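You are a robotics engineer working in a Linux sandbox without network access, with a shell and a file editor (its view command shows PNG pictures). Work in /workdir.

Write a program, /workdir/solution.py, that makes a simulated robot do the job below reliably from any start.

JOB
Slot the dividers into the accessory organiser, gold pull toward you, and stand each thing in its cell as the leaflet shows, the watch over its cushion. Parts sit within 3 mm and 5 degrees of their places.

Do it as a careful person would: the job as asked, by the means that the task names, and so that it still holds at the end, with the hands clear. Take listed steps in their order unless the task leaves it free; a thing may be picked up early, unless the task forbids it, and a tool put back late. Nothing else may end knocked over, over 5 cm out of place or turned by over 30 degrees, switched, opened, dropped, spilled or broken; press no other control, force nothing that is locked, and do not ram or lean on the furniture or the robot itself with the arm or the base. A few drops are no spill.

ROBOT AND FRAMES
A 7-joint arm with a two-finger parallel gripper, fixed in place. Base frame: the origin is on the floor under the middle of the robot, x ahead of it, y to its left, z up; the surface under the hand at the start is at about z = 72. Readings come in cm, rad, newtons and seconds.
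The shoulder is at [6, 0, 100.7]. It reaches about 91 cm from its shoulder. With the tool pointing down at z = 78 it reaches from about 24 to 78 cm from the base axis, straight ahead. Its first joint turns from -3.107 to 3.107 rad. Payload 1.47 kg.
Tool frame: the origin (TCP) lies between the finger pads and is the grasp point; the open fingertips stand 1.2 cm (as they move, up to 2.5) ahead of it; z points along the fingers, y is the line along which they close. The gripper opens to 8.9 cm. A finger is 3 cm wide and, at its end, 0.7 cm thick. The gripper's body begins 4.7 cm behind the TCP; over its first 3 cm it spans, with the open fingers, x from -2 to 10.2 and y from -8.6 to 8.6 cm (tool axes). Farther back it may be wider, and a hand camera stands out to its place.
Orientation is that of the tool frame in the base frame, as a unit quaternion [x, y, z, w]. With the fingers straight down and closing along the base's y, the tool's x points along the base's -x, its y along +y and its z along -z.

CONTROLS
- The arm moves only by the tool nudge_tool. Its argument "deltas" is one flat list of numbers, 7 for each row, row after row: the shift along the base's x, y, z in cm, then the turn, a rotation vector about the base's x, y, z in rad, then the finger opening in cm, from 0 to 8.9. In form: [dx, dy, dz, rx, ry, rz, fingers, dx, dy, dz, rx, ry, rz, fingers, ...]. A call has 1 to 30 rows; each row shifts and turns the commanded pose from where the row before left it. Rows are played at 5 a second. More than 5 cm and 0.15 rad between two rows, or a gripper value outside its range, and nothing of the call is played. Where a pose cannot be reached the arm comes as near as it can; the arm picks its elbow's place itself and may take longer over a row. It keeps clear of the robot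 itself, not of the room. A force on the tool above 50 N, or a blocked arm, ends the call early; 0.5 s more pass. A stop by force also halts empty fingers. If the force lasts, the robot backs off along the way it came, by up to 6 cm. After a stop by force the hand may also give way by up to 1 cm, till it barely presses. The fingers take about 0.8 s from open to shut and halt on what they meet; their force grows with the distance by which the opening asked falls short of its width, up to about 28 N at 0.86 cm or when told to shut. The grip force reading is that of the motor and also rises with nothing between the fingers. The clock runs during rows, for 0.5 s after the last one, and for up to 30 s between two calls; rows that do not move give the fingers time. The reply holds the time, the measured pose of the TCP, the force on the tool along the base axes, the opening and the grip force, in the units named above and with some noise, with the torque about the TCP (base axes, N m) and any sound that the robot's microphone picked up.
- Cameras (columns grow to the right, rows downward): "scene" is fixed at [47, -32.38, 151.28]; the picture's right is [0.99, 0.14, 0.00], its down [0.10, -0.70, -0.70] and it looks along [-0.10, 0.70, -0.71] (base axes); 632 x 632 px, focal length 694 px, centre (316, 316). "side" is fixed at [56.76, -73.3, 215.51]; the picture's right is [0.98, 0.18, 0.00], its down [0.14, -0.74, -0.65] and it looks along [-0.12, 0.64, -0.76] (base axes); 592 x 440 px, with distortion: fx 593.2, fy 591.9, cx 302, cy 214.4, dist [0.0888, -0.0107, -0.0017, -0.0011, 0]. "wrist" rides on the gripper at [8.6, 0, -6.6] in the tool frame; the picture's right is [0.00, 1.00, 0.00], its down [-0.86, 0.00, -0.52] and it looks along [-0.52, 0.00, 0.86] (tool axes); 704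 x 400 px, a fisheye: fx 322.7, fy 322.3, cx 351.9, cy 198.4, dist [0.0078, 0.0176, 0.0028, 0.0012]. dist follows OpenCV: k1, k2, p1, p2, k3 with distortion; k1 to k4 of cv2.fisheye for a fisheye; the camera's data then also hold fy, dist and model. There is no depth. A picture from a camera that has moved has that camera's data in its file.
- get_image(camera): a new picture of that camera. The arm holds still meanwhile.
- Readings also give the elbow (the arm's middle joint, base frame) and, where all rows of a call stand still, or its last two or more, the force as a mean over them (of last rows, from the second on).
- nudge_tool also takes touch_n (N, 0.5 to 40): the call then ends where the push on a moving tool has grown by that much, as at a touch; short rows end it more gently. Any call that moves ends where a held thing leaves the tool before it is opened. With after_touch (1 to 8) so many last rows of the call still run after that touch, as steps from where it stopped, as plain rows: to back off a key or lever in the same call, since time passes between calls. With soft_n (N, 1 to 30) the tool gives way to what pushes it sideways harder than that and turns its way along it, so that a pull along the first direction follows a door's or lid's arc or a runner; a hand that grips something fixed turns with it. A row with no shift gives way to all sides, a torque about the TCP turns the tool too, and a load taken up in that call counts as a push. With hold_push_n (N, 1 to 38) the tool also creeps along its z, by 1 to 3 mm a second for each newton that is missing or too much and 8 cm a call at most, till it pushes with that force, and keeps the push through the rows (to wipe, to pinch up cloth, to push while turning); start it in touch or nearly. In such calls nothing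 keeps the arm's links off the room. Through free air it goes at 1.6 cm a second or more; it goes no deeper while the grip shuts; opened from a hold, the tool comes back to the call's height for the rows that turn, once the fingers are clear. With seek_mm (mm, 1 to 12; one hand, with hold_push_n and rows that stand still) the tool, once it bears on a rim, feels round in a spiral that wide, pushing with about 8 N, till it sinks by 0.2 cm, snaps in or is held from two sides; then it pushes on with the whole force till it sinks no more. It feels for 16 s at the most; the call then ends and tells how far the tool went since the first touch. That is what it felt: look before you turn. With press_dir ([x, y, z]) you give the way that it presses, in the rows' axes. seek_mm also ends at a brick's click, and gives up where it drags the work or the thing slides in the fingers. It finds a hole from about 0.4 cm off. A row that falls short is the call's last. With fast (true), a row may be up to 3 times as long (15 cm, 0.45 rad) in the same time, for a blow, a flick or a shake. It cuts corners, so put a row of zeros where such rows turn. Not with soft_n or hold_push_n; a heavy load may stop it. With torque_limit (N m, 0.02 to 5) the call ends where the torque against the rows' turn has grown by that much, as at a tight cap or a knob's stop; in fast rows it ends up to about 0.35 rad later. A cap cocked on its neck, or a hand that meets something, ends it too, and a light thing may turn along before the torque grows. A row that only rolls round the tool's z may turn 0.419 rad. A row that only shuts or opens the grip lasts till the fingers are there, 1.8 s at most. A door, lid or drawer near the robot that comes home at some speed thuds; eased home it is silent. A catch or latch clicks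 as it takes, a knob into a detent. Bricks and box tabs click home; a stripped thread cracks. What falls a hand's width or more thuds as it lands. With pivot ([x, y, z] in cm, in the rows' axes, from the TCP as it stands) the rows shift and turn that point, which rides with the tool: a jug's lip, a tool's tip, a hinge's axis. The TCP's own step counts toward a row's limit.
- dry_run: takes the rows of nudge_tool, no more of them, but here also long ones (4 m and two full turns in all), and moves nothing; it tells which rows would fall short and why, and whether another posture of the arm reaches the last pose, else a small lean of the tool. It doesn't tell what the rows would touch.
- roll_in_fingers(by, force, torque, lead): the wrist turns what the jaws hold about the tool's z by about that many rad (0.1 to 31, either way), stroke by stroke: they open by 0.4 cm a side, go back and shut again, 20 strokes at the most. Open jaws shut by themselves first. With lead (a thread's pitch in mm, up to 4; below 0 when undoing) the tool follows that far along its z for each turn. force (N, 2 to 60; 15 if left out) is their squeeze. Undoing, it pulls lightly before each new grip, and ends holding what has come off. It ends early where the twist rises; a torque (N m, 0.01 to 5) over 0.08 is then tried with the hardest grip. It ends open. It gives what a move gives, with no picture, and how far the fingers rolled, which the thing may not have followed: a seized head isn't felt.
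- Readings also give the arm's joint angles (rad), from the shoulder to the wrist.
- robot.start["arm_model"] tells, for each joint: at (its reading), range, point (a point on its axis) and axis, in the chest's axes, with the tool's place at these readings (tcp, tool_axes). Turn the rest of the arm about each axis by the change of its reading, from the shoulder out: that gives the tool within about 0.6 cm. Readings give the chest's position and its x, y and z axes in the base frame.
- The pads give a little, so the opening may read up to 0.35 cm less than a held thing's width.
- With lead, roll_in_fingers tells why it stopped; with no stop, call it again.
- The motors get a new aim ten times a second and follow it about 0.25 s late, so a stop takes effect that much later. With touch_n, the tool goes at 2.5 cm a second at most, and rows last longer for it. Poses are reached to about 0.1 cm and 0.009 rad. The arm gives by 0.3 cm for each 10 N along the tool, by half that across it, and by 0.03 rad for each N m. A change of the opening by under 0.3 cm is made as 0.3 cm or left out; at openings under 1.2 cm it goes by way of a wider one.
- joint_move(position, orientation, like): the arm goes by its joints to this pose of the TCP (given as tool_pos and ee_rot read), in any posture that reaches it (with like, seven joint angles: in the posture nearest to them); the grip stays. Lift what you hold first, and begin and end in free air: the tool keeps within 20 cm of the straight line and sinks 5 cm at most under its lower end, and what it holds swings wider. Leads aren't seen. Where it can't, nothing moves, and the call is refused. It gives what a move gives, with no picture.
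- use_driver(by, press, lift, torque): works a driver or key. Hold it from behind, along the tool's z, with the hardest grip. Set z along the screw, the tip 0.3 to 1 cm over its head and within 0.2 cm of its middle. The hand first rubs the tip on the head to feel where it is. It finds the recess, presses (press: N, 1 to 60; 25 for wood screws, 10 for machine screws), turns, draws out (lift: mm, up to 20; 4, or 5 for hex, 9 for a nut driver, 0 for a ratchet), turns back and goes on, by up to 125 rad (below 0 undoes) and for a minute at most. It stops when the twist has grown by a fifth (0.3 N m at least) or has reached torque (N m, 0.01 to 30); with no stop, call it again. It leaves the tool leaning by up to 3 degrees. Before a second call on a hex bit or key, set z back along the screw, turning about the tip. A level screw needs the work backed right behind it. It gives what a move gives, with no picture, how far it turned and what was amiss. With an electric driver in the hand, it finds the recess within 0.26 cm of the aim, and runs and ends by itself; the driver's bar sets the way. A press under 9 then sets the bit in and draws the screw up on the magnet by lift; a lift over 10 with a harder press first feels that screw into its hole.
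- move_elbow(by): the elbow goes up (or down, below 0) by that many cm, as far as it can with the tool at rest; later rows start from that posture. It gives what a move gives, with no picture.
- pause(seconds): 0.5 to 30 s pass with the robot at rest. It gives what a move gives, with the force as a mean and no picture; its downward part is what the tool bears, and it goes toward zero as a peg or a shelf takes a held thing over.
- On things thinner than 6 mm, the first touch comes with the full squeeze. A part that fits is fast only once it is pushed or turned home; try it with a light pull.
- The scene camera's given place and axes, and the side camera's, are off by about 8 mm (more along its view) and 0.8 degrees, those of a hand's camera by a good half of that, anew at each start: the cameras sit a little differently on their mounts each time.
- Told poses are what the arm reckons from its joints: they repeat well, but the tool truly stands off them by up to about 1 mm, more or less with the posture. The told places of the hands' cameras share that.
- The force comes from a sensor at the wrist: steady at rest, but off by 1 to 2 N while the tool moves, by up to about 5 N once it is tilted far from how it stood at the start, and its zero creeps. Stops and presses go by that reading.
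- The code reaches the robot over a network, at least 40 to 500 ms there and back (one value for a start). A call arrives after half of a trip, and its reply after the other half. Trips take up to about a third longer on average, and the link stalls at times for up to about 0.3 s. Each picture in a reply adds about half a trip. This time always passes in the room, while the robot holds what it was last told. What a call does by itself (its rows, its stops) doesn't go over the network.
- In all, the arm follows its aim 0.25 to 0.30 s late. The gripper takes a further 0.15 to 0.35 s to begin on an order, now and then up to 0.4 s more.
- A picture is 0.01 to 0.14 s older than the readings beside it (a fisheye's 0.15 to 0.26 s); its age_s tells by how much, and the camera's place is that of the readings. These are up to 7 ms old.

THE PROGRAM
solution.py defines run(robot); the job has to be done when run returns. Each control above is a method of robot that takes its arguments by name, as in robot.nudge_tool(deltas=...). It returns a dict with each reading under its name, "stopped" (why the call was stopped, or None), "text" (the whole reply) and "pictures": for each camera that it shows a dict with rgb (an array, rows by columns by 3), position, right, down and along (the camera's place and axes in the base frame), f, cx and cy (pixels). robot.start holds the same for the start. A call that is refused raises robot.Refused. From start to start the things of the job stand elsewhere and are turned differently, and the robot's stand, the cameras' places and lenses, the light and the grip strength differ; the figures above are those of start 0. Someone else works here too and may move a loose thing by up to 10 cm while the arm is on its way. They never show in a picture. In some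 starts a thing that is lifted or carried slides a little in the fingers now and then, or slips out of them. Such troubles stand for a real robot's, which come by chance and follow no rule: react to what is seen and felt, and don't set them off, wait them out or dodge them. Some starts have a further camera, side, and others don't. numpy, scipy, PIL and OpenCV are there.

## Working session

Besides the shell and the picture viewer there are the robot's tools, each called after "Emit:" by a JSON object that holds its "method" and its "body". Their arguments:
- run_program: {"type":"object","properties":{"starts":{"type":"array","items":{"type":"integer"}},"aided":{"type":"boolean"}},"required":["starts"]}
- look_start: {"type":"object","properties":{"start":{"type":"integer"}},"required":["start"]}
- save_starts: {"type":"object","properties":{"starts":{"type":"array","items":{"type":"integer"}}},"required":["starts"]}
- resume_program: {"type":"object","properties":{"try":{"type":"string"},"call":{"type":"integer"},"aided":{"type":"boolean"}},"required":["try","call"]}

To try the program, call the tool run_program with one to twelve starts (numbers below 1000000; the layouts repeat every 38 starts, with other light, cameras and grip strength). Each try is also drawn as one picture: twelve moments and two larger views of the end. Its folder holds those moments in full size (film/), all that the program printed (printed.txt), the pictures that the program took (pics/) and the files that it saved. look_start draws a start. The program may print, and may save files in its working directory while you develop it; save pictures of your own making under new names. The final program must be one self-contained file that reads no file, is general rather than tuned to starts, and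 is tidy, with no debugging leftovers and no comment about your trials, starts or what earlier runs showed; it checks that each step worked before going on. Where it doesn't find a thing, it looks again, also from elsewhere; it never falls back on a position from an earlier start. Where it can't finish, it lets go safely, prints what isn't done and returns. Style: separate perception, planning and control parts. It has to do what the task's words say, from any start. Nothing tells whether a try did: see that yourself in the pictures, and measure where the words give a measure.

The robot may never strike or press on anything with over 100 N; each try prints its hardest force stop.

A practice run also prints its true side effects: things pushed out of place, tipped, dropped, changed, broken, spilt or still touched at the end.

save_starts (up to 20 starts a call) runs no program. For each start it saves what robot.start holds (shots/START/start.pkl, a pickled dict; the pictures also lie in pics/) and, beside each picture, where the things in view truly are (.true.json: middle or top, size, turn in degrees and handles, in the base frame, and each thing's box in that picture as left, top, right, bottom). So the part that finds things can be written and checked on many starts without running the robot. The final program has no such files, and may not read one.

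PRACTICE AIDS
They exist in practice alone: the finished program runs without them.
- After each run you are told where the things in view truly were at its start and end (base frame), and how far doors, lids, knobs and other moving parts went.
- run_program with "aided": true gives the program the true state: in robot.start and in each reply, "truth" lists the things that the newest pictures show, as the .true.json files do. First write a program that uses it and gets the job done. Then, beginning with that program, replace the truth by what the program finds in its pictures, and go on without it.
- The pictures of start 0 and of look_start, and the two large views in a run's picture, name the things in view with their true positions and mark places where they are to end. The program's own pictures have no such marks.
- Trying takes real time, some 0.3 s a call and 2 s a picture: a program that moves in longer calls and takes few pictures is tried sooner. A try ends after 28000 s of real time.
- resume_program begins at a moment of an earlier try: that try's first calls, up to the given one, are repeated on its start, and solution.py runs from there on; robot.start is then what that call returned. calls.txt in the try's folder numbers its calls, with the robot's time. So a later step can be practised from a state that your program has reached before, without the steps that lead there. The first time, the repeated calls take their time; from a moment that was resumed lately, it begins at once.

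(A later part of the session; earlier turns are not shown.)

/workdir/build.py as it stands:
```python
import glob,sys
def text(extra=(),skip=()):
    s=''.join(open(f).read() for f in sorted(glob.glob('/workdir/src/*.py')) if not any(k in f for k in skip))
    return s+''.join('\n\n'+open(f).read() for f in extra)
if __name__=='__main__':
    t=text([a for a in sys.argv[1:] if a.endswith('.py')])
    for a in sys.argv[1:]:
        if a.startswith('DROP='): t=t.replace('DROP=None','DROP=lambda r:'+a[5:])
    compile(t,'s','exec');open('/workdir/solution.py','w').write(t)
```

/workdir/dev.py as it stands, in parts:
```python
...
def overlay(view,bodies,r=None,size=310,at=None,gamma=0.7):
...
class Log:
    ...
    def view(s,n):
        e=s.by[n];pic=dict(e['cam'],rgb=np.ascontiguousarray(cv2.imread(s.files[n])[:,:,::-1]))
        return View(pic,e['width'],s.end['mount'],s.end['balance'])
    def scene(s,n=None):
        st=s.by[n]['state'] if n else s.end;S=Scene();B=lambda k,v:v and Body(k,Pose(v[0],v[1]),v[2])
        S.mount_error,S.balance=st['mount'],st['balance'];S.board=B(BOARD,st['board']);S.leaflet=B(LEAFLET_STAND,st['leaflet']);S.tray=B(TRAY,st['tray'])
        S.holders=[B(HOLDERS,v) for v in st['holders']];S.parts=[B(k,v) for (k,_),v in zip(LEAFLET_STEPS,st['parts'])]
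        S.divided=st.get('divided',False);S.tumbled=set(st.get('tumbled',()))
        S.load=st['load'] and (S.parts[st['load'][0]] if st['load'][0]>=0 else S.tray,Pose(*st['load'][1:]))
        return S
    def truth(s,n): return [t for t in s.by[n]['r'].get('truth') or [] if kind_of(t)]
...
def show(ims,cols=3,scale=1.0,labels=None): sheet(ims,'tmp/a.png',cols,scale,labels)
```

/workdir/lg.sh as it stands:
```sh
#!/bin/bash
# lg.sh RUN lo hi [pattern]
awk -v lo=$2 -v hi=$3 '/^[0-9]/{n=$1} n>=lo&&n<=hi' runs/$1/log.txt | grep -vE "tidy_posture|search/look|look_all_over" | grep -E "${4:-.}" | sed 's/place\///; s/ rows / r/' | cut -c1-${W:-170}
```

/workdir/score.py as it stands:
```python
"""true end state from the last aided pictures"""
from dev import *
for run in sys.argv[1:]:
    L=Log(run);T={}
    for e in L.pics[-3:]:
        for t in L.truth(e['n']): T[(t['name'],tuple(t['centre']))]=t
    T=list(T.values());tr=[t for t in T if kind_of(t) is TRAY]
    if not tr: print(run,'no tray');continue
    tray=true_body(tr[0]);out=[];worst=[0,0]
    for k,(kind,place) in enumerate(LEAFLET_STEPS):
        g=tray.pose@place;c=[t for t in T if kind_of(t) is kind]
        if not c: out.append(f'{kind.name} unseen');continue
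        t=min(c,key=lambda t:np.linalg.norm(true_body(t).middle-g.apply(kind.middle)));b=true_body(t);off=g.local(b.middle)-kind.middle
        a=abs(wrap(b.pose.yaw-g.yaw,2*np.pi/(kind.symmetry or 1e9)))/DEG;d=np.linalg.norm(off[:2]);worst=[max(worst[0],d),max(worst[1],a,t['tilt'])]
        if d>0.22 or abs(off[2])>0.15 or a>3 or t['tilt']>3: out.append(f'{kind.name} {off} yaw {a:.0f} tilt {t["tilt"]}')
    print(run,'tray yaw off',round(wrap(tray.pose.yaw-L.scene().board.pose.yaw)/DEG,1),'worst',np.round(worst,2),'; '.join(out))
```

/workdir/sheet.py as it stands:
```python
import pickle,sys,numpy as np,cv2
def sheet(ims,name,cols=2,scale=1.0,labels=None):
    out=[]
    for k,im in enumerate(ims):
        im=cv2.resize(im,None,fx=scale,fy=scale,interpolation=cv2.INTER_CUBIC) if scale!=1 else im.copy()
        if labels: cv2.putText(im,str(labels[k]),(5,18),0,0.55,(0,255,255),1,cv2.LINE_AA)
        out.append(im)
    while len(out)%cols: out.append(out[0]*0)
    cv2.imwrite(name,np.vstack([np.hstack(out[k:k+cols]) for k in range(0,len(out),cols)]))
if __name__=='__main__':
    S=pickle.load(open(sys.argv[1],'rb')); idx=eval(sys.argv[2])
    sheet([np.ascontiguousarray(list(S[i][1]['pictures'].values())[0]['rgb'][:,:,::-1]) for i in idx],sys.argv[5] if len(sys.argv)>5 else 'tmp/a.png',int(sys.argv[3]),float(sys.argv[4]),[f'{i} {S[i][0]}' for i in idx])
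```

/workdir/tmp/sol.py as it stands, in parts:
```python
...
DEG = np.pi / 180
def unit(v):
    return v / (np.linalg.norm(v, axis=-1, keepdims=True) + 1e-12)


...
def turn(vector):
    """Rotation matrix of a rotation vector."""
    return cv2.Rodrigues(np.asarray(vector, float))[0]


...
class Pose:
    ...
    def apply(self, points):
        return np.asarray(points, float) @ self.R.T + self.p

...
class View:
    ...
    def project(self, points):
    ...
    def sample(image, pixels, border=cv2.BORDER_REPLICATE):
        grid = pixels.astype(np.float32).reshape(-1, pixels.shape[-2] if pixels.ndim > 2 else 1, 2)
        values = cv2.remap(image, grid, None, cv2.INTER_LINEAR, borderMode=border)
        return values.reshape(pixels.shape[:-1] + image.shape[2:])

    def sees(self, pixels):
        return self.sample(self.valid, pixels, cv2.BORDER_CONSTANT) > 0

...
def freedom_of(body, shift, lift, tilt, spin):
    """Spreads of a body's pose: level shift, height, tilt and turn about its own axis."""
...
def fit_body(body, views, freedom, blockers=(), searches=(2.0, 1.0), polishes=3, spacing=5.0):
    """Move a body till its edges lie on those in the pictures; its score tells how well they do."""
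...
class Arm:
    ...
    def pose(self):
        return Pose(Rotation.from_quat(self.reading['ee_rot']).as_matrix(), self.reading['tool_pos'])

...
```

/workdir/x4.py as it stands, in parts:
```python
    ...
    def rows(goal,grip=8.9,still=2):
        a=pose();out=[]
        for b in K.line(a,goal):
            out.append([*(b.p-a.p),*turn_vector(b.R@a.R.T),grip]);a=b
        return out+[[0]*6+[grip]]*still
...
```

Emit:
{"method": "run_program", "body": {"starts": [109,110,111], "aided": true}}

```text
start 109: the program ran to its end; ended at 1465 s after 832 calls; force stops 0; side effects: none; picture: runs/022_start109/film.png
truly, at the start (base frame, cm): accessory organiser middle [26.2, 44.4, 75.0], turned -35.0 degrees; long divider middle [1.7, 55.5, 74.4], turned -45.0 degrees; short divider middle [6.3, 60.1, 74.4], turned -45.0 degrees; long divider middle [10.9, 64.7, 74.4], turned -45.0 degrees; short divider middle [15.5, 69.3, 74.4], turned -45.0 degrees; coiled tan belt middle [71.4, 36.2, 74.0], turned -146.0 degrees; amber scent bottle middle [42.9, 29.9, 76.5], turned -44.0 degrees; coiled navy belt middle [59.7, 15.8, 74.9], turned 107.0 degrees; red nail varnish middle [57.5, 30.1, 76.5], turned -147.0 degrees; watch cushion middle [36.1, 12.7, 75.9], turned 137.0 degrees; white nail varnish middle [42.3, 21.5, 76.5], turned 91.0 degrees; purple ring case middle [63.8, 23.5, 75.2], turned 83.0 degrees; green balm pot middle [55.8, 4.0, 74.3], turned -160.0 degrees; teal ring case middle [61.1, 40.3, 74.3], turned -156.0 degrees; gold bangle watch middle [47.3, 34.4, 73.8], turned 36.0 degrees; blue felt board middle [28.6, 42.8, 73.0], turned -45.0 degrees
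truly, at the end (base frame, cm): accessory organiser middle [28.9, 43.1, 75.0], turned -45.0 degrees; long divider middle [31.6, 45.7, 75.7], turned -45.0 degrees; short divider middle [26.9, 46.0, 75.7], turned -135.0 degrees; long divider middle [27.2, 41.4, 75.7], turned -45.0 degrees; short divider middle [31.9, 41.1, 75.7], turned -135.0 degrees; coiled tan belt middle [28.9, 52.8, 76.2], turned -45.0 degrees; amber scent bottle middle [33.8, 47.8, 77.8], turned -135.0 degrees; coiled navy belt middle [38.8, 43.0, 76.2], turned -44.0 degrees; red nail varnish middle [24.5, 48.5, 77.8], turned -133.0 degrees; watch cushion middle [29.3, 43.5, 77.2], turned 70.0 degrees; white nail varnish middle [34.3, 38.6, 77.8], turned 106.0 degrees; purple ring case middle [20.1, 44.0, 76.5], turned 45.0 degrees; green balm pot middle [25.1, 39.2, 76.5], turned -116.0 degrees; teal ring case middle [29.9, 34.2, 76.5], turned 135.0 degrees; gold bangle watch middle [29.2, 43.4, 78.3], turned -45.0 degrees; blue felt board middle [28.7, 42.8, 73.0], turned -45.0 degrees
<drop watch cushion 322> [325] watch cushion: it slipped out of the fingers
<drop purple ring case 471> [474] purple ring case: it slipped out of the fingers
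[529] purple ring case: it slipped out of the fingers
[578] purple ring case: it has moved
<drop watch 754> [757] watch: it slipped out of the fingers
Everything is in its place.
calls 832 time 1465 cpu 142

start 110: the program ran to its end; ended at 1597 s after 866 calls; force stops 0; side effects: none; picture: runs/022_start110/film.png
truly, at the start (base frame, cm): accessory organiser middle [32.6, 47.6, 75.0], turned 65.0 degrees; long divider middle [1.7, 55.5, 74.4], turned -45.0 degrees; short divider middle [6.3, 60.1, 74.4], turned -45.0 degrees; long divider middle [10.9, 64.7, 74.4], turned -45.0 degrees; short divider middle [15.5, 69.3, 74.4], turned -45.0 degrees; coiled tan belt middle [66.6, 41.7, 74.0], turned -28.0 degrees; amber scent bottle middle [51.0, 25.3, 76.5], turned 165.0 degrees; coiled navy belt middle [30.0, 19.7, 74.9], turned 115.0 degrees; red nail varnish middle [59.6, 18.8, 76.5], turned 110.0 degrees; watch cushion middle [66.6, 24.8, 75.9], turned -68.0 degrees; white nail varnish middle [61.5, 4.4, 73.5], turned 54.0 degrees; purple ring case middle [51.4, 35.9, 75.2], turned 45.0 degrees; green balm pot middle [43.0, 27.0, 75.2], turned -148.0 degrees; teal ring case middle [42.5, 2.1, 74.7], turned 152.0 degrees; gold bangle watch middle [37.5, 12.8, 73.8], turned -128.0 degrees; blue felt board middle [28.6, 42.8, 73.0], turned -45.0 degrees
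truly, at the end (base frame, cm): accessory organiser middle [28.9, 43.0, 75.0], turned -44.0 degrees; long divider middle [27.2, 41.3, 75.7], turned 136.0 degrees; short divider middle [31.9, 41.0, 75.7], turned -135.0 degrees; long divider middle [31.5, 45.8, 75.7], turned 136.0 degrees; short divider middle [26.8, 46.0, 75.7], turned -134.0 degrees; coiled tan belt middle [28.7, 52.7, 76.2], turned -45.0 degrees; amber scent bottle middle [33.7, 47.9, 77.8], turned 136.0 degrees; coiled navy belt middle [38.6, 43.0, 76.2], turned -44.0 degrees; red nail varnish middle [24.4, 48.2, 77.8], turned 141.0 degrees; watch cushion middle [29.3, 43.6, 77.2], turned -35.0 degrees; white nail varnish middle [34.3, 38.5, 77.8], turned 16.0 degrees; purple ring case middle [19.9, 43.8, 76.5], turned -44.0 degrees; green balm pot middle [25.0, 39.1, 76.5], turned -133.0 degrees; teal ring case middle [29.9, 34.3, 76.5], turned 136.0 degrees; gold bangle watch middle [29.1, 43.3, 78.3], turned -43.0 degrees; blue felt board middle [28.6, 42.8, 73.0], turned -45.0 degrees
[104] long divider: it slipped out of the fingers
<drop navy belt 338> [341] navy belt: it slipped out of the fingers
[399] navy belt: the grip is wrong
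<drop white varnish 540> [543] white varnish: it slipped out of the fingers
<drop purple ring case 660> [663] purple ring case: it slipped out of the fingers
Everything is in its place.
calls 866 time 1596 cpu 186

start 111: the program ran to its end; ended at 2028 s after 1171 calls; force stops 0; side effects: none; picture: runs/022_start111/film.png
truly, at the start (base frame, cm): accessory organiser middle [52.5, -1.4, 75.0], turned -2.0 degrees; long divider middle [35.5, 28.0, 74.4], turned -90.0 degrees; short divider middle [42.0, 28.0, 74.4], turned -90.0 degrees; long divider middle [48.5, 28.0, 74.4], turned -90.0 degrees; short divider middle [55.0, 28.0, 74.4], turned -90.0 degrees; coiled tan belt middle [33.5, -46.0, 74.5], turned -109.0 degrees; amber scent bottle middle [43.1, -24.5, 76.5], turned -108.0 degrees; coiled navy belt middle [30.2, -37.0, 74.9], turned -156.0 degrees; red nail varnish middle [34.3, -26.3, 76.5], turned 106.0 degrees; watch cushion middle [51.1, -40.4, 75.9], turned -124.0 degrees; white nail varnish middle [42.3, -37.7, 76.5], turned -156.0 degrees; purple ring case middle [50.9, -23.6, 75.2], turned 59.0 degrees; green balm pot middle [64.3, -30.7, 74.7], turned 125.0 degrees; teal ring case middle [43.5, -46.5, 74.3], turned -85.0 degrees; gold bangle watch middle [32.4, -18.9, 73.8], turned -137.0 degrees; blue felt board middle [45.5, 0.0, 73.0], turned -90.0 degrees
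truly, at the end (base frame, cm): accessory organiser middle [46.0, 0.1, 75.0], turned -90.0 degrees; long divider middle [43.6, 0.1, 75.7], turned -90.0 degrees; short divider middle [46.7, -3.4, 75.7], turned 180.0 degrees; long divider middle [49.8, 0.1, 75.7], turned -90.0 degrees; short divider middle [46.7, 3.7, 75.7], turned 180.0 degrees; coiled tan belt middle [52.9, 6.9, 76.2], turned -89.0 degrees; amber scent bottle middle [52.8, -0.1, 77.8], turned 0.0 degrees; coiled navy belt middle [52.8, -6.8, 76.2], turned -90.0 degrees; red nail varnish middle [46.6, 7.1, 77.8], turned 157.0 degrees; watch cushion middle [46.6, 0.1, 77.2], turned -83.0 degrees; white nail varnish middle [46.6, -6.9, 77.8], turned -111.0 degrees; purple ring case middle [40.5, 7.1, 76.5], turned 90.0 degrees; green balm pot middle [40.5, 0.2, 76.5], turned 170.0 degrees; teal ring case middle [40.4, -7.0, 76.5], turned 90.0 degrees; gold bangle watch middle [46.4, 0.2, 78.3], turned 90.0 degrees; blue felt board middle [45.6, 0.0, 73.0], turned -90.0 degrees
<drop red varnish 334> [337] red varnish: it slipped out of the fingers
<drop teal ring case 551> [554] teal ring case: it slipped out of the fingers
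[700] watch: it slipped out of the fingers
<drop watch 752> [755] watch: it slipped out of the fingers
[837] watch: something is in the way at its place
[869] watch: something is in the way at its place
[901] watch: something is in the way at its place
[933] watch: something is in the way at its place
[965] watch: something is in the way at its place
[997] watch: something is in the way at its place
[1029] watch: something is in the way at its place
[1061] watch: something is in the way at its place
[1093] watch: something is in the way at its place
Everything is in its place.
calls 1171 time 2028 cpu 165
```

```bash
cd /workdir; python3 score.py 022_start109 022_start110 022_start111; W=210 ./lg.sh 022_start111 680 1171 "transfer|touch_up|TROUBLE|refit watch |in_place|lower/feel|search" | grep -v "refit watch cush" | awk 'NR<42 || NR>85'; python3 - <<'EOF'
from dev import *
L=Log('022_start111')
last=None
for e in L.pics:
    t=[(x['centre'],x['yaw'],x['tilt']) for x in L.truth(e['n']) if 'bangle' in x['name']]
    if t and t!=last and e['n']>600 and 'look' in e['where']: print(e['n'],t);last=t
EOF
```

```text
022_start109 tray yaw off -0.0 worst [0.15 1.  ] 
022_start110 tray yaw off 0.9 worst [0.24 1.  ] teal ring case [-0.24 -0.01  0.03] yaw 0 tilt 0
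022_start111 tray yaw off 0.0 worst [  0.51 180.  ] watch [-0.1  -0.5   0.02] yaw 180 tilt 180
    # in_place 12 True off [0.17, 0.02, 0.1] angle 0.3 (0.0s)
    # refit watch True score 1.03 mid [32.65, -19.14, 73.67] yaw -137.1 tilt 0.0 (0.4s)
    # transfer watch final True cost 0.6 grasp [0.0, 0.0, 2.58] [lee 1.10 open 7.10 lean 0 p [32.65, -19.14, 75.35]] [lee 0.92 open 7.10 lean 0 p [46.71, 0.08, 79.78]] (3.0s)
    # TROUBLE ('it slipped out of the fingers',)
    # search 0.81 0.96 0.93 1.02 1.01 1.13 0.80 0.96 0.67 0.93 0.81 0.83 0.79 0.80 1.07 (2.9s)
    # refit watch True score 1.05 mid [33.0, -18.6, 73.66] yaw -129.5 tilt 0.0 (0.4s)
    # transfer watch final True cost 0.6 grasp [0.0, 0.0, 2.58] [lee 1.10 open 7.10 lean 0 p [33.0, -18.6, 75.34]] [lee 0.92 open 7.10 lean 0 p [46.65, 0.1, 79.77]] (1.2s)
    # TROUBLE ('it slipped out of the fingers',)
    # search 0.80 0.96 0.93 1.02 1.01 1.13 0.80 0.96 0.67 0.94 0.81 0.83 0.79 0.80 0.88 (5.2s)
    # refit watch True score 0.97 mid [43.87, -4.18, 78.64] yaw -148.9 tilt 20.1 (0.6s)
    # in_place 13 False off [4.3, -2.79, 0.53] angle 61.6 (0.0s)
    # in_place 13 False off [4.3, -2.79, 0.53] angle 61.6 (0.0s)
    # transfer watch final False cost 1.1 grasp [0.0, 0.0, 2.8] [lee 0.57 open 7.10 lean 20 p [44.19, -3.61, 80.43]] [lee 1.10 open 7.10 lean 0 p [43.52, -19.45, 75.46]] (4.1s)
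813 1416s lower/feel r25 p 43.52 -19.51 76.91 F -0.6 0.1 -0.4 M -0.04 -0.10 0.01 w 4.88 g 25 
814 1420s lower/feel r24 p 43.45 -19.55 75.54 F -0.5 0.3 -0.3 M -0.07 -0.08 0.02 w 4.88 g 25 STOP 17
    # refit watch True score 1.03 mid [43.44, -19.52, 73.65] yaw -139.7 tilt 0.0 (0.4s)
    # transfer watch final True cost 0.8 grasp [0.0, 0.0, 2.8] [lee 1.10 open 7.10 lean 0 p [43.44, -19.52, 75.55]] [lee 0.84 open 7.10 lean 0 p [46.69, 0.1, 80.02]] (1.3s)
836 1453s lower/feel r10 p 46.69 0.17 82.82 F -0.6 0.2 -0.5 M -0.06 -0.11 0.02 w 4.88 g 25 STOP 8
    # TROUBLE ('something is in the way at its place',)
840 1465s come_clear/lower/feel r25 p 43.38 -19.55 77.05 F -0.7 0.0 -0.3 M -0.05 -0.10 0.01 w 4.88 g 25 
841 1469s come_clear/lower/feel r24 p 43.44 -19.51 75.62 F -0.4 -0.1 0.2 M -0.04 -0.09 0.02 w 4.88 g 25 STOP 17
    # refit watch True score 1.02 mid [43.37, -19.54, 73.67] yaw -139.2 tilt 0.0 (0.4s)
    # transfer watch final True cost 0.8 grasp [0.0, 0.0, 2.58] [lee 1.10 open 7.10 lean 0 p [43.37, -19.54, 75.35]] [lee 0.61 open 7.10 lean 0 p [46.63, 0.12, 79.79]] (1.3s)
868 1508s lower/feel r10 p 46.63 0.21 82.50 F -0.7 -0.2 0.6 M 0.01 -0.08 0.03 w 4.88 g 25 STOP 8
    # TROUBLE ('something is in the way at its place',)
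872 1520s come_clear/lower/feel r25 p 43.41 -19.51 76.79 F -0.6 -0.2 -0.1 M 0.00 -0.10 0.02 w 4.88 g 25 
873 1524s come_clear/lower/feel r24 p 43.42 -19.52 75.38 F -0.6 -0.2 -0.1 M -0.01 -0.10 0.01 w 4.88 g 25 STOP 17
    # refit watch True score 1.03 mid [43.45, -19.6, 73.62] yaw -134.2 tilt 0.0 (0.4s)
    # transfer watch final True cost 0.8 grasp [0.0, 0.0, 2.8] [lee 1.10 open 7.10 lean 0 p [43.45, -19.6, 75.53]] [lee 0.84 open 7.10 lean 0 p [46.63, 0.12, 80.03]] (1.3s)
900 1564s lower/feel r10 p 46.56 0.12 82.74 F -0.5 0.1 -0.3 M -0.04 -0.09 0.02 w 4.88 g 26 STOP 8
    # TROUBLE ('something is in the way at its place',)
904 1575s come_clear/lower/feel r25 p 43.49 -19.55 77.02 F -0.6 0.0 -0.4 M -0.04 -0.10 0.01 w 4.88 g 26 
905 1579s come_clear/lower/feel r24 p 43.46 -19.58 75.49 F -0.4 0.1 0.1 M -0.05 -0.06 0.01 w 4.88 g 26 STOP 18
    # refit watch True score 1.02 mid [43.46, -19.62, 73.63] yaw -134.3 tilt 0.0 (0.4s)
    # transfer watch final True cost 0.8 grasp [0.0, 0.0, 2.8] [lee 1.10 open 7.10 lean 0 p [43.46, -19.62, 75.53]] [lee 0.84 open 7.10 lean 0 p [46.61, 0.1, 80.03]] (1.1s)
932 1619s lower/feel r10 p 46.58 0.22 82.86 F -0.4 0.0 -0.4 M -0.05 -0.08 0.01 w 4.88 g 25 STOP 8
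    # TROUBLE ('something is in the way at its place',)
936 1630s come_clear/lower/feel r25 p 43.44 -19.62 76.95 F -0.5 0.0 -0.3 M -0.04 -0.09 0.01 w 4.88 g 26 
937 1634s come_clear/lower/feel r24 p 43.44 -19.64 75.58 F -0.6 0.1 0.7 M -0.05 -0.06 0.00 w 4.88 g 26 STOP 17
    # refit watch True score 1.04 mid [43.36, -19.68, 73.6] yaw -134.5 tilt 0.0 (0.4s)
    # transfer watch final True cost 0.8 grasp [0.0, 0.0, 2.8] [lee 1.10 open 7.10 lean 0 p [43.36, -19.68, 75.51]] [lee 0.84 open 7.10 lean 0 p [46.64, 0.11, 80.0]] (1.2s)
601 [([32.5, -18.9, 73.8], -137.0, 0)]
705 [([32.8, -18.4, 73.8], -129.0, 0)]
760 [([43.7, -4.0, 78.7], 30.0, 160)]
820 [([43.2, -19.3, 73.8], 41.0, 180)]
848 [([43.2, -19.4, 73.8], 41.0, 180)]
880 [([43.2, -19.4, 73.8], 46.0, 180)]
912 [([43.2, -19.5, 73.8], 46.0, 180)]
976 [([43.1, -19.5, 73.8], 46.0, 180)]
1040 [([43.1, -19.6, 73.8], 46.0, 180)]
1072 [([43.2, -19.7, 73.8], 46.0, 180)]
1104 [([43.3, -19.8, 73.8], 51.0, 180)]
1162 [([46.4, 0.2, 78.3], 90.0, 180)]
```

```bash
cd /workdir && W=210 ./lg.sh 022_start111 810 842 ; W=210 ./lg.sh 022_start111 1100 1171 "transfer|touch_up|TROUBLE|refit watch|in_place|lower/feel|search|learn"; python3 - <<'EOF'
from dev import *
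L=Log('022_start111')
ns=[e['n'] for e in L.pics]
print([(n,L.by[n]['where']) for n in ns if 818<n<840 or n>1100])
EOF
```

```text
810 1406s go r6 p 44.14 -3.67 82.42 F -0.4 0.2 -0.3 M -0.05 -0.06 0.03 w 4.88 g 25 
811 1407s go r2 p 44.16 -3.61 85.19 F -0.4 0.1 -0.5 M -0.03 -0.08 0.04 w 4.88 g 26 
812 1410s travel r13 p 43.41 -19.47 84.45 F -0.5 0.1 -0.1 M -0.05 -0.09 0.02 w 4.88 g 25 
813 1416s lower/feel r25 p 43.52 -19.51 76.91 F -0.6 0.1 -0.4 M -0.04 -0.10 0.01 w 4.88 g 25 
814 1420s lower/feel r24 p 43.45 -19.55 75.54 F -0.5 0.3 -0.3 M -0.07 -0.08 0.02 w 4.88 g 25 STOP 17
815 1421s lower/check_load r3 p 43.47 -19.57 75.56 F -0.5 0.0 -0.1 M -0.04 -0.08 0.01 w 4.88 g 25 
816 1422s let_go/grip r1 p 43.40 -19.51 75.57 F -0.6 0.0 0.2 M -0.03 -0.10 0.01 w 7.12 g 0 
817 1424s let_go/go r6 p 43.42 -19.50 78.60 F -0.5 0.2 0.3 M -0.05 -0.08 0.01 w 7.12 g 0 
818 1425s let_go/go r3 p 43.48 -19.42 83.15 F -0.6 0.0 0.2 M -0.04 -0.10 0.01 w 7.12 g 0 
819 1428s measure/look/travel r9 p 44.16 -11.43 84.49 F -0.5 0.0 0.3 M -0.02 -0.09 0.01 w 8.88 g 0 
821 1430s measure/look/travel r6 p 37.14 -24.83 84.45 F -0.4 0.0 0.3 M -0.03 -0.07 0.01 w 8.88 g 0 
    # refit watch True score 1.03 mid [43.44, -19.52, 73.65] yaw -139.7 tilt 0.0 (0.4s)
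    # transfer watch final True cost 0.8 grasp [0.0, 0.0, 2.8] [lee 1.10 open 7.10 lean 0 p [43.44, -19.52, 75.55]] [lee 0.84 open 7.10 lean 0 p [46.69, 0.1, 80.02]] (1.3s)
825 1436s take/travel r4 p 43.38 -19.54 83.10 F -0.6 -0.1 0.2 M -0.02 -0.11 0.02 w 8.88 g 0 
827 1437s take/grip r1 p 43.36 -19.55 83.11 F -0.6 -0.2 0.1 M 0.00 -0.10 0.01 w 7.07 g 0 
828 1439s take/reach_in/feel r8 p 43.38 -19.57 79.51 F -0.5 0.2 0.2 M -0.06 -0.09 0.02 w 7.07 g 0 
829 1443s take/reach_in/feel r14 p 43.48 -19.54 75.63 F -0.3 0.2 0.0 M -0.06 -0.05 0.02 w 7.07 g 0 
830 1444s take/grip r1 p 43.47 -19.53 75.61 F -0.5 0.2 0.2 M -0.05 -0.08 0.01 w 4.88 g 25 
832 1446s go r5 p 43.41 -19.53 77.56 F -0.5 0.0 -0.3 M -0.04 -0.08 0.01 w 4.88 g 26 
833 1447s go r4 p 43.41 -19.59 84.55 F -0.6 0.1 -0.3 M -0.06 -0.09 0.01 w 4.88 g 26 
834 1451s travel r15 p 46.61 0.17 84.47 F -0.4 0.1 -0.4 M -0.04 -0.08 0.02 w 4.88 g 25 
836 1453s lower/feel r10 p 46.69 0.17 82.82 F -0.6 0.2 -0.5 M -0.06 -0.11 0.02 w 4.88 g 25 STOP 8
837 1455s lower/check_load r3 p 46.71 0.18 82.85 F -0.5 0.0 -0.3 M -0.03 -0.09 0.02 w 4.88 g 26 
    # TROUBLE ('something is in the way at its place',)
838 1456s come_clear/go r3 p 46.66 0.18 84.53 F -0.7 0.2 -0.7 M -0.07 -0.11 0.02 w 4.88 g 26 
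839 1459s come_clear/travel r14 p 43.34 -19.56 84.56 F -0.7 0.0 -0.1 M -0.04 -0.12 0.02 w 4.88 g 25 
840 1465s come_clear/lower/feel r25 p 43.38 -19.55 77.05 F -0.7 0.0 -0.3 M -0.05 -0.10 0.01 w 4.88 g 25 
841 1469s come_clear/lower/feel r24 p 43.44 -19.51 75.62 F -0.4 -0.1 0.2 M -0.04 -0.09 0.02 w 4.88 g 25 STOP 17
842 1470s come_clear/lower/check_load r3 p 43.44 -19.51 75.62 F -0.5 -0.1 0.1 M -0.04 -0.09 0.03 w 4.88 g 25 
    # refit watch cushion True score 1.02 mid [47.06, 0.9, 77.1] yaw -45.4 tilt 0.0 (0.1s)
    # learn_aim [0.06, -0.1, -0.0] (0.0s)
    # in_place 8 False off [-0.84, 0.38, 0.09] angle 0.0 (0.0s)
    # in_place 8 False off [-0.84, 0.38, 0.09] angle 0.0 (0.0s)
    # transfer watch cushion final True cost 0.2 grasp [0.0, 0.0, 6.04] [lee 0.87 open 6.00 lean 0 p [47.06, 0.9, 80.15]] [lee 0.94 open 6.00 lean 0 p [46.67, 0.07, 80.05]] (3.5s)
1124 1952s lower/feel r21 p 46.65 0.10 81.53 F -0.6 0.2 0.0 M -0.07 -0.11 0.02 w 3.28 g 11 
1125 1956s lower/feel r24 p 46.66 0.13 80.12 F -0.8 0.5 0.6 M -0.09 -0.10 0.01 w 3.28 g 11 STOP 18
    # refit watch cushion True score 0.95 mid [46.67, 0.04, 77.09] yaw -45.3 tilt 0.0 (0.1s)
    # learn_aim [0.06, -0.1, -0.0] (0.0s)
    # in_place 8 True off [0.02, -0.03, 0.08] angle 0.0 (0.0s)
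    # refit watch cushion True score 1.05 mid [46.67, 0.06, 77.12] yaw -45.3 tilt 0.0 (0.1s)
    # refit watch True score 1.01 mid [43.47, -19.9, 73.65] yaw -129.5 tilt 0.0 (0.5s)
    # transfer watch final True cost 0.6 grasp [0.0, 0.0, 2.58] [lee 1.10 open 7.10 lean 0 p [43.47, -19.9, 75.33]] [lee 0.95 open 7.10 lean 0 p [46.66, 0.08, 79.78]] (1.5s)
1155 2000s lower/feel r10 p 46.65 0.15 81.19 F -0.6 0.1 -0.4 M -0.06 -0.11 0.02 w 4.88 g 26 
1156 2004s lower/feel r24 p 46.68 0.19 79.76 F -0.6 0.1 -0.1 M -0.05 -0.11 0.01 w 4.88 g 25 STOP 18
    # refit watch True score 0.99 mid [46.72, 0.15, 78.21] yaw -90.5 tilt 0.0 (0.6s)
    # learn_aim [0.06, -0.07, -0.0] (0.0s)
    # in_place 13 True off [-0.04, 0.05, 0.11] angle 0.1 (0.0s)
    # refit watch cushion True score 1.21 mid [46.66, 0.09, 77.13] yaw -45.3 tilt 0.0 (0.1s)
    # refit watch True score 1.01 mid [46.74, 0.15, 78.22] yaw -91.0 tilt 0.0 (0.1s)
[(820, 'place/measure/look'), (824, 'place/measure/look'), (826, 'place/take'), (831, 'place'), (835, 'place'), (1104, 'place/measure/measure_tray/look'), (1106, 'place/measure/measure_tray/look'), (1108, 'place/measure/measure_tray/look'), (1110, 'place/measure/look'), (1112, 'place/measure/look'), (1114, 'place/take'), (1119, 'place'), (1123, 'place'), (1131, 'place/measure/look'), (1133, 'place/measure/look'), (1135, 'inspect/measure_tray/look'), (1137, 'inspect/measure_tray/look'), (1139, 'inspect/measure_tray/look'), (1141, 'place/measure/look'), (1143, 'place/measure/look'), (1145, 'place/take'), (1150, 'place'), (1154, 'place'), (1162, 'place/measure/look'), (1164, 'place/measure/look'), (1166, 'inspect/measure_tray/look'), (1168, 'inspect/measure_tray/look'), (1170, 'inspect/measure_tray/look')]
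```

```bash
cd /workdir && python3 - <<'EOF'
from dev import *
L=Log('022_start111')
ns=[e['n'] for e in L.pics]
ims=[]
a=[n for n in ns if 680<n<700];print([(n,L.by[n]['where']) for n in a])
for n in a[-4:]+[820,824,826,831]:
    S=L.scene(a[-1] if n<700 else 826);b=S.parts[13];ims.append(overlay(L.view(n),[],75,380,b.middle))
show(ims,4)
EOF
```

```text
[(684, 'place/measure/look'), (686, 'place/measure/look'), (688, 'place/measure/look'), (692, 'place/measure/look'), (694, 'place/take'), (699, 'place')]
```

View /workdir/tmp/a.png

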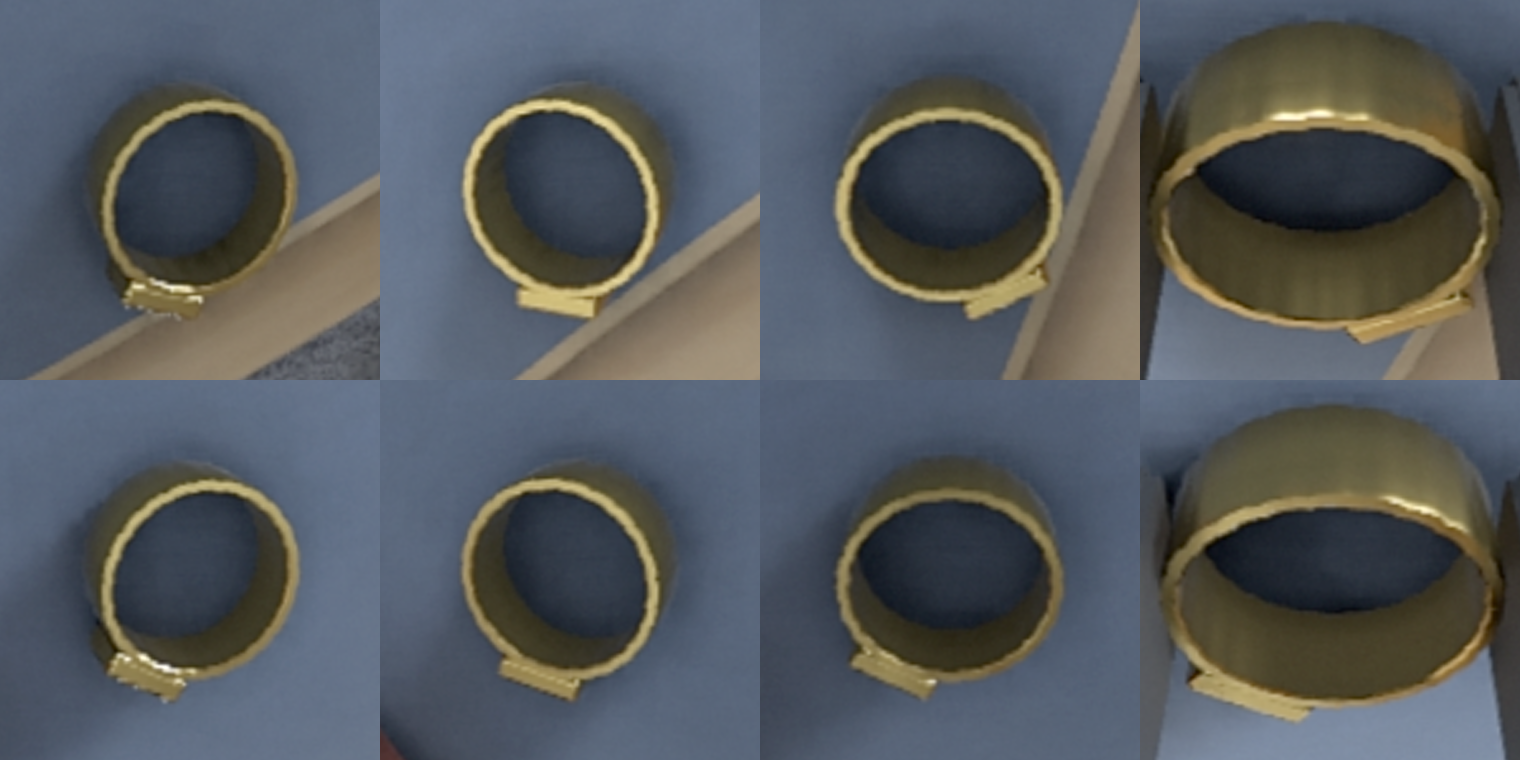

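```bash
cd /workdir && python3 - <<'EOF'
from dev import *
ims=[]
for run,lo in (('022_start109',700),('022_start110',700),('022_start111',815)):
    L=Log(run);rows=[]
    for e in L.pics:
        if e['n']<(lo if '111' in run else 0): continue
        T=[t for t in L.truth(e['n']) if 'bangle' in t['name']]
        if not T or T[0]['tilt'] not in (0,180): continue
        t=T[0];yaw=t['yaw']*DEG+(np.pi if t['tilt']==180 else 0);n=turn(yaw*Z)@-Y;c=np.array(t['centre'])+2.63*n
        eye=np.array(e['cam']['position']);d=eye-c;rows.append((unit(d)@n/np.linalg.norm(d)**2,e['n'],c,t['tilt']))
    k=0
    for q,n,c,tilt in sorted(rows,key=lambda r:-r[0]):
        v=L.view(n)
        if v.sees(v.project(c[None]))[0]:
            ims.append(overlay(v,[],28,300,c));print(run,n,tilt,round(q*1000,2));k+=1
            if k==4: break
show(ims,4)
EOF
```

```text
022_start109 630 0 3.83
022_start109 651 0 2.07
022_start109 625 0 1.22
022_start109 646 0 1.16
022_start110 336 0 2.03
022_start110 331 0 1.31
022_start110 451 0 1.17
022_start110 325 0 0.94
022_start111 852 180 0.28
022_start111 1076 180 0.23
022_start111 948 180 0.23
022_start111 884 180 0.23
```

View /workdir/tmp/a.png

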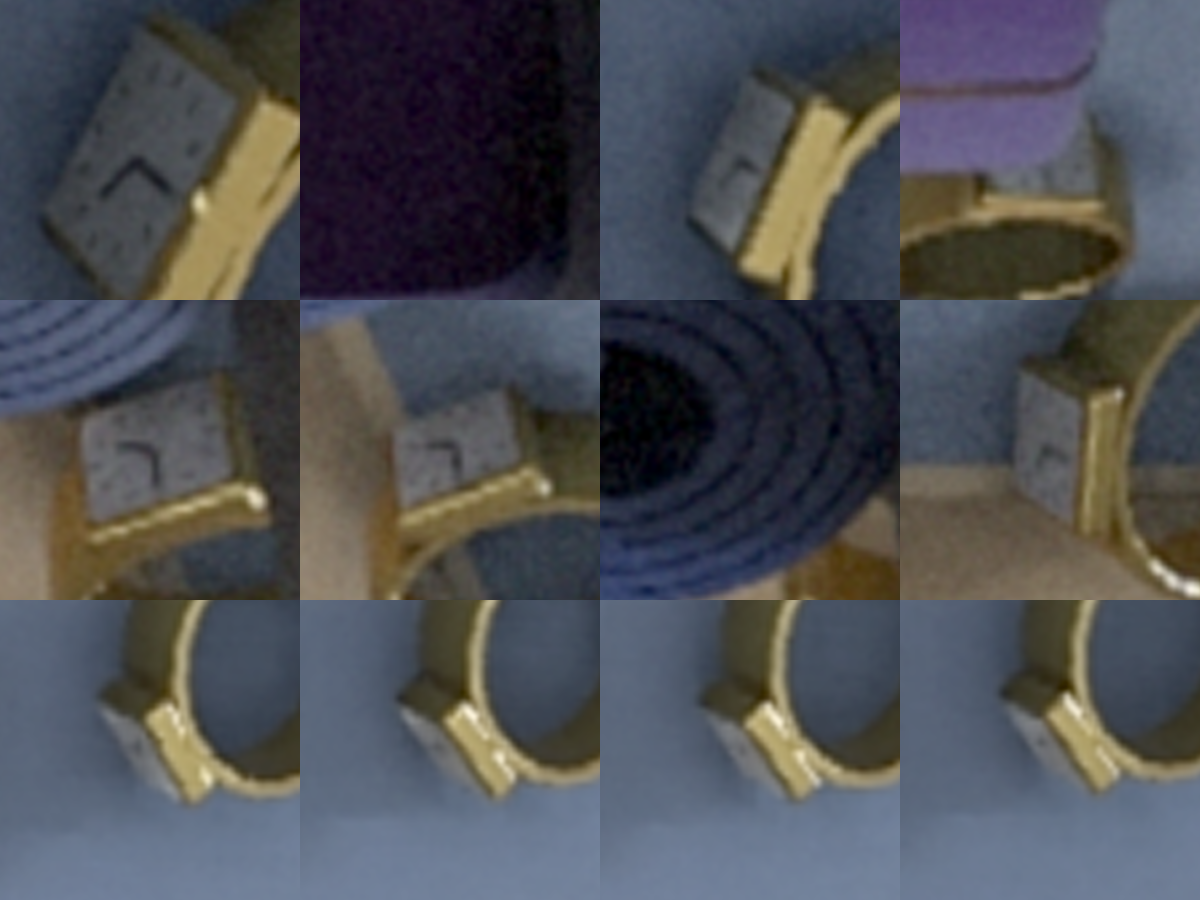

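```bash
cd /workdir && for f in runs/0{12,13,14,15,16,17,18,19,22}_*/log.txt; do awk -v f=$f '/INJECT/{inj=1} /# (transfer|touch_up)/{t=$3" "$4; inj=0} /^[0-9]/{a=b;b=c;c=$0} /TROUBLE.*slipped/{ if(!inj) print substr(f,6,14), t, "|", substr(b,1,75), substr(b,length(b)-60)}' $f; done 2>/dev/null | sed 's/place\///' | cut -c1-200; W=200 ./lg.sh 022_start109 470 640 "transfer|touch_up|TROUBLE|refit purple|in_place|search|INJECT"; W=200 ./lg.sh 022_start110 336 450 "transfer|touch_up|TROUBLE|refit navy|in_place|search|INJECT|take/grip"
```

```text
014_start42/lo long divider | 109 215s travel rows 9 p 21.22 46.11 85.39 F 0.3 0.7 -0.1 M -0.09 0.0 09 0.08 0.02 w 0.00 g 16 STOP 7: the held thing left the tool
014_start61/lo watch final | 692 1203s go rows 6 p 81.56 37.58 77.07 F -1.2 -0.3 0.7 M 0.06 0.00 0 .56 37.58 77.07 F -1.2 -0.3 0.7 M 0.06 0.00 0.00 w 4.73 g 27 
017_start13/lo short divider | 207 384s go rows 4 p 57.01 44.44 85.30 F -0.4 0.3 -0.3 M -0.04 -0.06 0.00 w 4 -0.06 0.00 w 0.00 g 18 STOP 4: the held thing left the tool
017_start2/log short divider | 181 325s go rows 4 p 15.51 69.20 85.34 F 0.1 -0.3 0.0 M 0.03 0.02 -0.01 w 0 3 0.02 -0.01 w 0.00 g 21 STOP 4: the held thing left the tool
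018_start2/log short divider | 118 249s do_steps/travel rows 14 p 20.61 58.85 85.28 F 0.3 0.1 0.2 M  02 0.04 0.00 w 0.00 g 23 STOP 6: the held thing left the tool
019_start2/log long divider | 231 477s slot_in/feel rows 30 p 27.10 41.22 81.97 F -0.2 -0.1 -0.2 M  1 -0.03 0.00 w 0.00 g 21 STOP 8: the held thing left the tool
019_start2/log short divider | 345 688s go rows 4 p 17.69 64.09 85.33 F 0.0 0.0 -0.4 M -0.02 0.00 -0 2 0.00 -0.02 w 0.00 g 20 STOP 4: the held thing left the tool
022_start109/l purple ring | 528 945s go rows 4 p 51.47 31.94 87.44 F -0.1 -0.7 -0.1 M 0.11 -0.04  11 -0.04 0.00 w 3.00 g 0 STOP 4: the held thing left the tool
022_start110/l long divider | 103 206s travel rows 25 p 17.04 46.96 85.35 F 0.5 0.2 0.3 M -0.03 0.0 3 0.06 0.01 w 0.00 g 21 STOP 14: the held thing left the tool
022_start111/l watch final | 698 1224s take/grip rows 1 p 32.68 -19.12 75.31 F -0.4 0.1 0.2 M -0.0 8 -19.12 75.31 F -0.4 0.1 0.2 M -0.01 -0.05 0.02 w 4.88 g 26 
    # INJECT purple ring case row 6 of 26
    # TROUBLE ('it slipped out of the fingers',)
    # search 0.76 1.09 1.07 1.00 0.95 1.14 0.84 1.06 0.65 0.95 0.86 0.96 0.84 1.10 1.12 (1.4s)
    # refit purple ring case True score 1.08 mid [51.46, 31.89, 75.19] yaw -34.5 tilt 0.0 (0.1s)
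    # transfer purple ring case final True cost 1.5 grasp [0.0, 0.0, 5.67] [lee 1.10 open 6.20 lean 0 p [51.46, 31.89, 78.56]] [lee 0.61 open 6.20 lean 0 p [20.05, 44.09, 79.83]] (0.8s)
    # TROUBLE ('it slipped out of the fingers',)
    # search 0.80 1.09 1.07 1.00 0.95 1.14 0.84 1.06 0.65 0.95 0.86 1.07 0.84 1.10 1.12 (1.1s)
    # refit purple ring case True score 0.94 mid [54.47, 35.85, 74.8] yaw 60.3 tilt 90.2 (0.1s)
    # transfer purple ring case final False cost 2.0 grasp [-1.41, 0.0, 2.75] [lee 1.10 open 6.20 lean 6 p [54.65, 36.27, 76.21]] [lee 1.10 open 6.20 lean 6 p [56.9, 27.36, 76.17]] (2.7s)
    # TROUBLE ('it has moved',)
    # refit purple ring case False score 0.94 mid [54.47, 35.85, 74.8] yaw 60.3 tilt 90.2 (0.3s)
    # search 0.77 1.09 1.07 1.00 0.95 1.14 0.84 1.06 0.65 0.95 0.86 1.04 0.84 1.10 1.12 (1.2s)
    # refit purple ring case True score 0.90 mid [55.76, 30.28, 74.76] yaw 53.0 tilt 88.7 (0.1s)
    # transfer purple ring case final False cost 2.0 grasp [-1.41, 0.0, 3.05] [lee 1.10 open 6.20 lean 5 p [56.19, 30.85, 76.19]] [lee 1.10 open 6.20 lean 6 p [57.11, 27.15, 76.17]] (2.7s)
    # INJECT navy belt row 2 of 22
    # TROUBLE ('it slipped out of the fingers',)
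    # search 0.91 0.94 0.93 0.98 0.99 0.98 0.83 1.00 1.02 1.03 0.84 0.99 0.90 1.09 0.89 (2.8s)
    # refit navy belt True score 1.20 mid [34.71, 23.69, 74.96] yaw 71.1 tilt 0.0 (0.8s)
    # transfer navy belt final True cost 1.5 grasp [0.0, 0.0, 5.44] [lee 1.10 open 7.20 lean 0 p [34.71, 23.69, 78.4]] [lee 0.68 open 7.20 lean 0 p [38.67, 43.02, 79.62]] (3.6s)
393 749s take/grip r1 p 34.73 23.74 83.21 F -0.2 0.2 0.2 M -0.02 -0.03 0.02 w 7.22 g 0 
396 755s take/grip r1 p 34.75 23.70 78.34 F -0.2 0.4 0.2 M -0.05 -0.04 0.03 w 4.02 g 0 
    # TROUBLE ('the grip is wrong',)
    # refit navy belt False score 1.20 mid [34.71, 23.69, 74.96] yaw 71.1 tilt 0.0 (0.6s)
    # search 0.87 0.94 0.93 0.98 0.99 0.98 0.83 1.06 1.02 1.03 0.84 0.99 0.90 1.09 0.89 (2.9s)
    # refit navy belt True score 1.18 mid [34.98, 18.48, 74.97] yaw 70.4 tilt 0.0 (0.5s)
    # transfer navy belt final True cost 1.5 grasp [0.0, 0.0, 5.44] [lee 1.10 open 7.20 lean 0 p [34.98, 18.48, 78.41]] [lee 0.68 open 7.20 lean 0 p [38.66, 43.01, 79.63]] (3.7s)
447 839s take/grip r1 p 35.07 18.52 83.21 F -0.1 -0.3 0.2 M 0.04 -0.01 0.02 w 7.22 g 0 
450 845s take/grip r1 p 35.01 18.46 78.32 F -0.3 0.3 0.8 M -0.05 -0.06 0.02 w 4.95 g 24 
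```

```bash
cd /workdir && cat > tmp/q2.py <<'EOF'
import sys; sys.path.insert(0,'/workdir')
from dev import *
ims=[]
for run,n in (('022_start109',630),('022_start109',625),('022_start110',336),('022_start110',331),('022_start110',325)):
    L=Log(run);S=L.scene(n);b=S.parts[13];v=L.view(n)
    b=fit_body(b,[v],freedom_of(b,0.2,0.01,0,0.05),[],(1.0,),3,3.0)
    x,z=np.meshgrid(np.linspace(-1.2,1.2,300),np.linspace(2.1,-0.3,300))
    P=b.pose.apply(np.stack([x,0*x-2.9,z],-1));im=v.sample(v.rgb,v.project(P))[:,:,::-1].astype('f4');im=np.clip(im/np.percentile(im[100:200,100:200],90)*200,0,255).astype('u1').copy()
    for t in np.arange(-1,1.01,.5):
        k=int((t+1.2)/2.4*299);im[k,::6]=(0,0,255);im[::6,k]=(0,0,255)
    ims.append(im)
show(ims,5)
EOF
python3 tmp/q2.py
```

```text
(no output)
```

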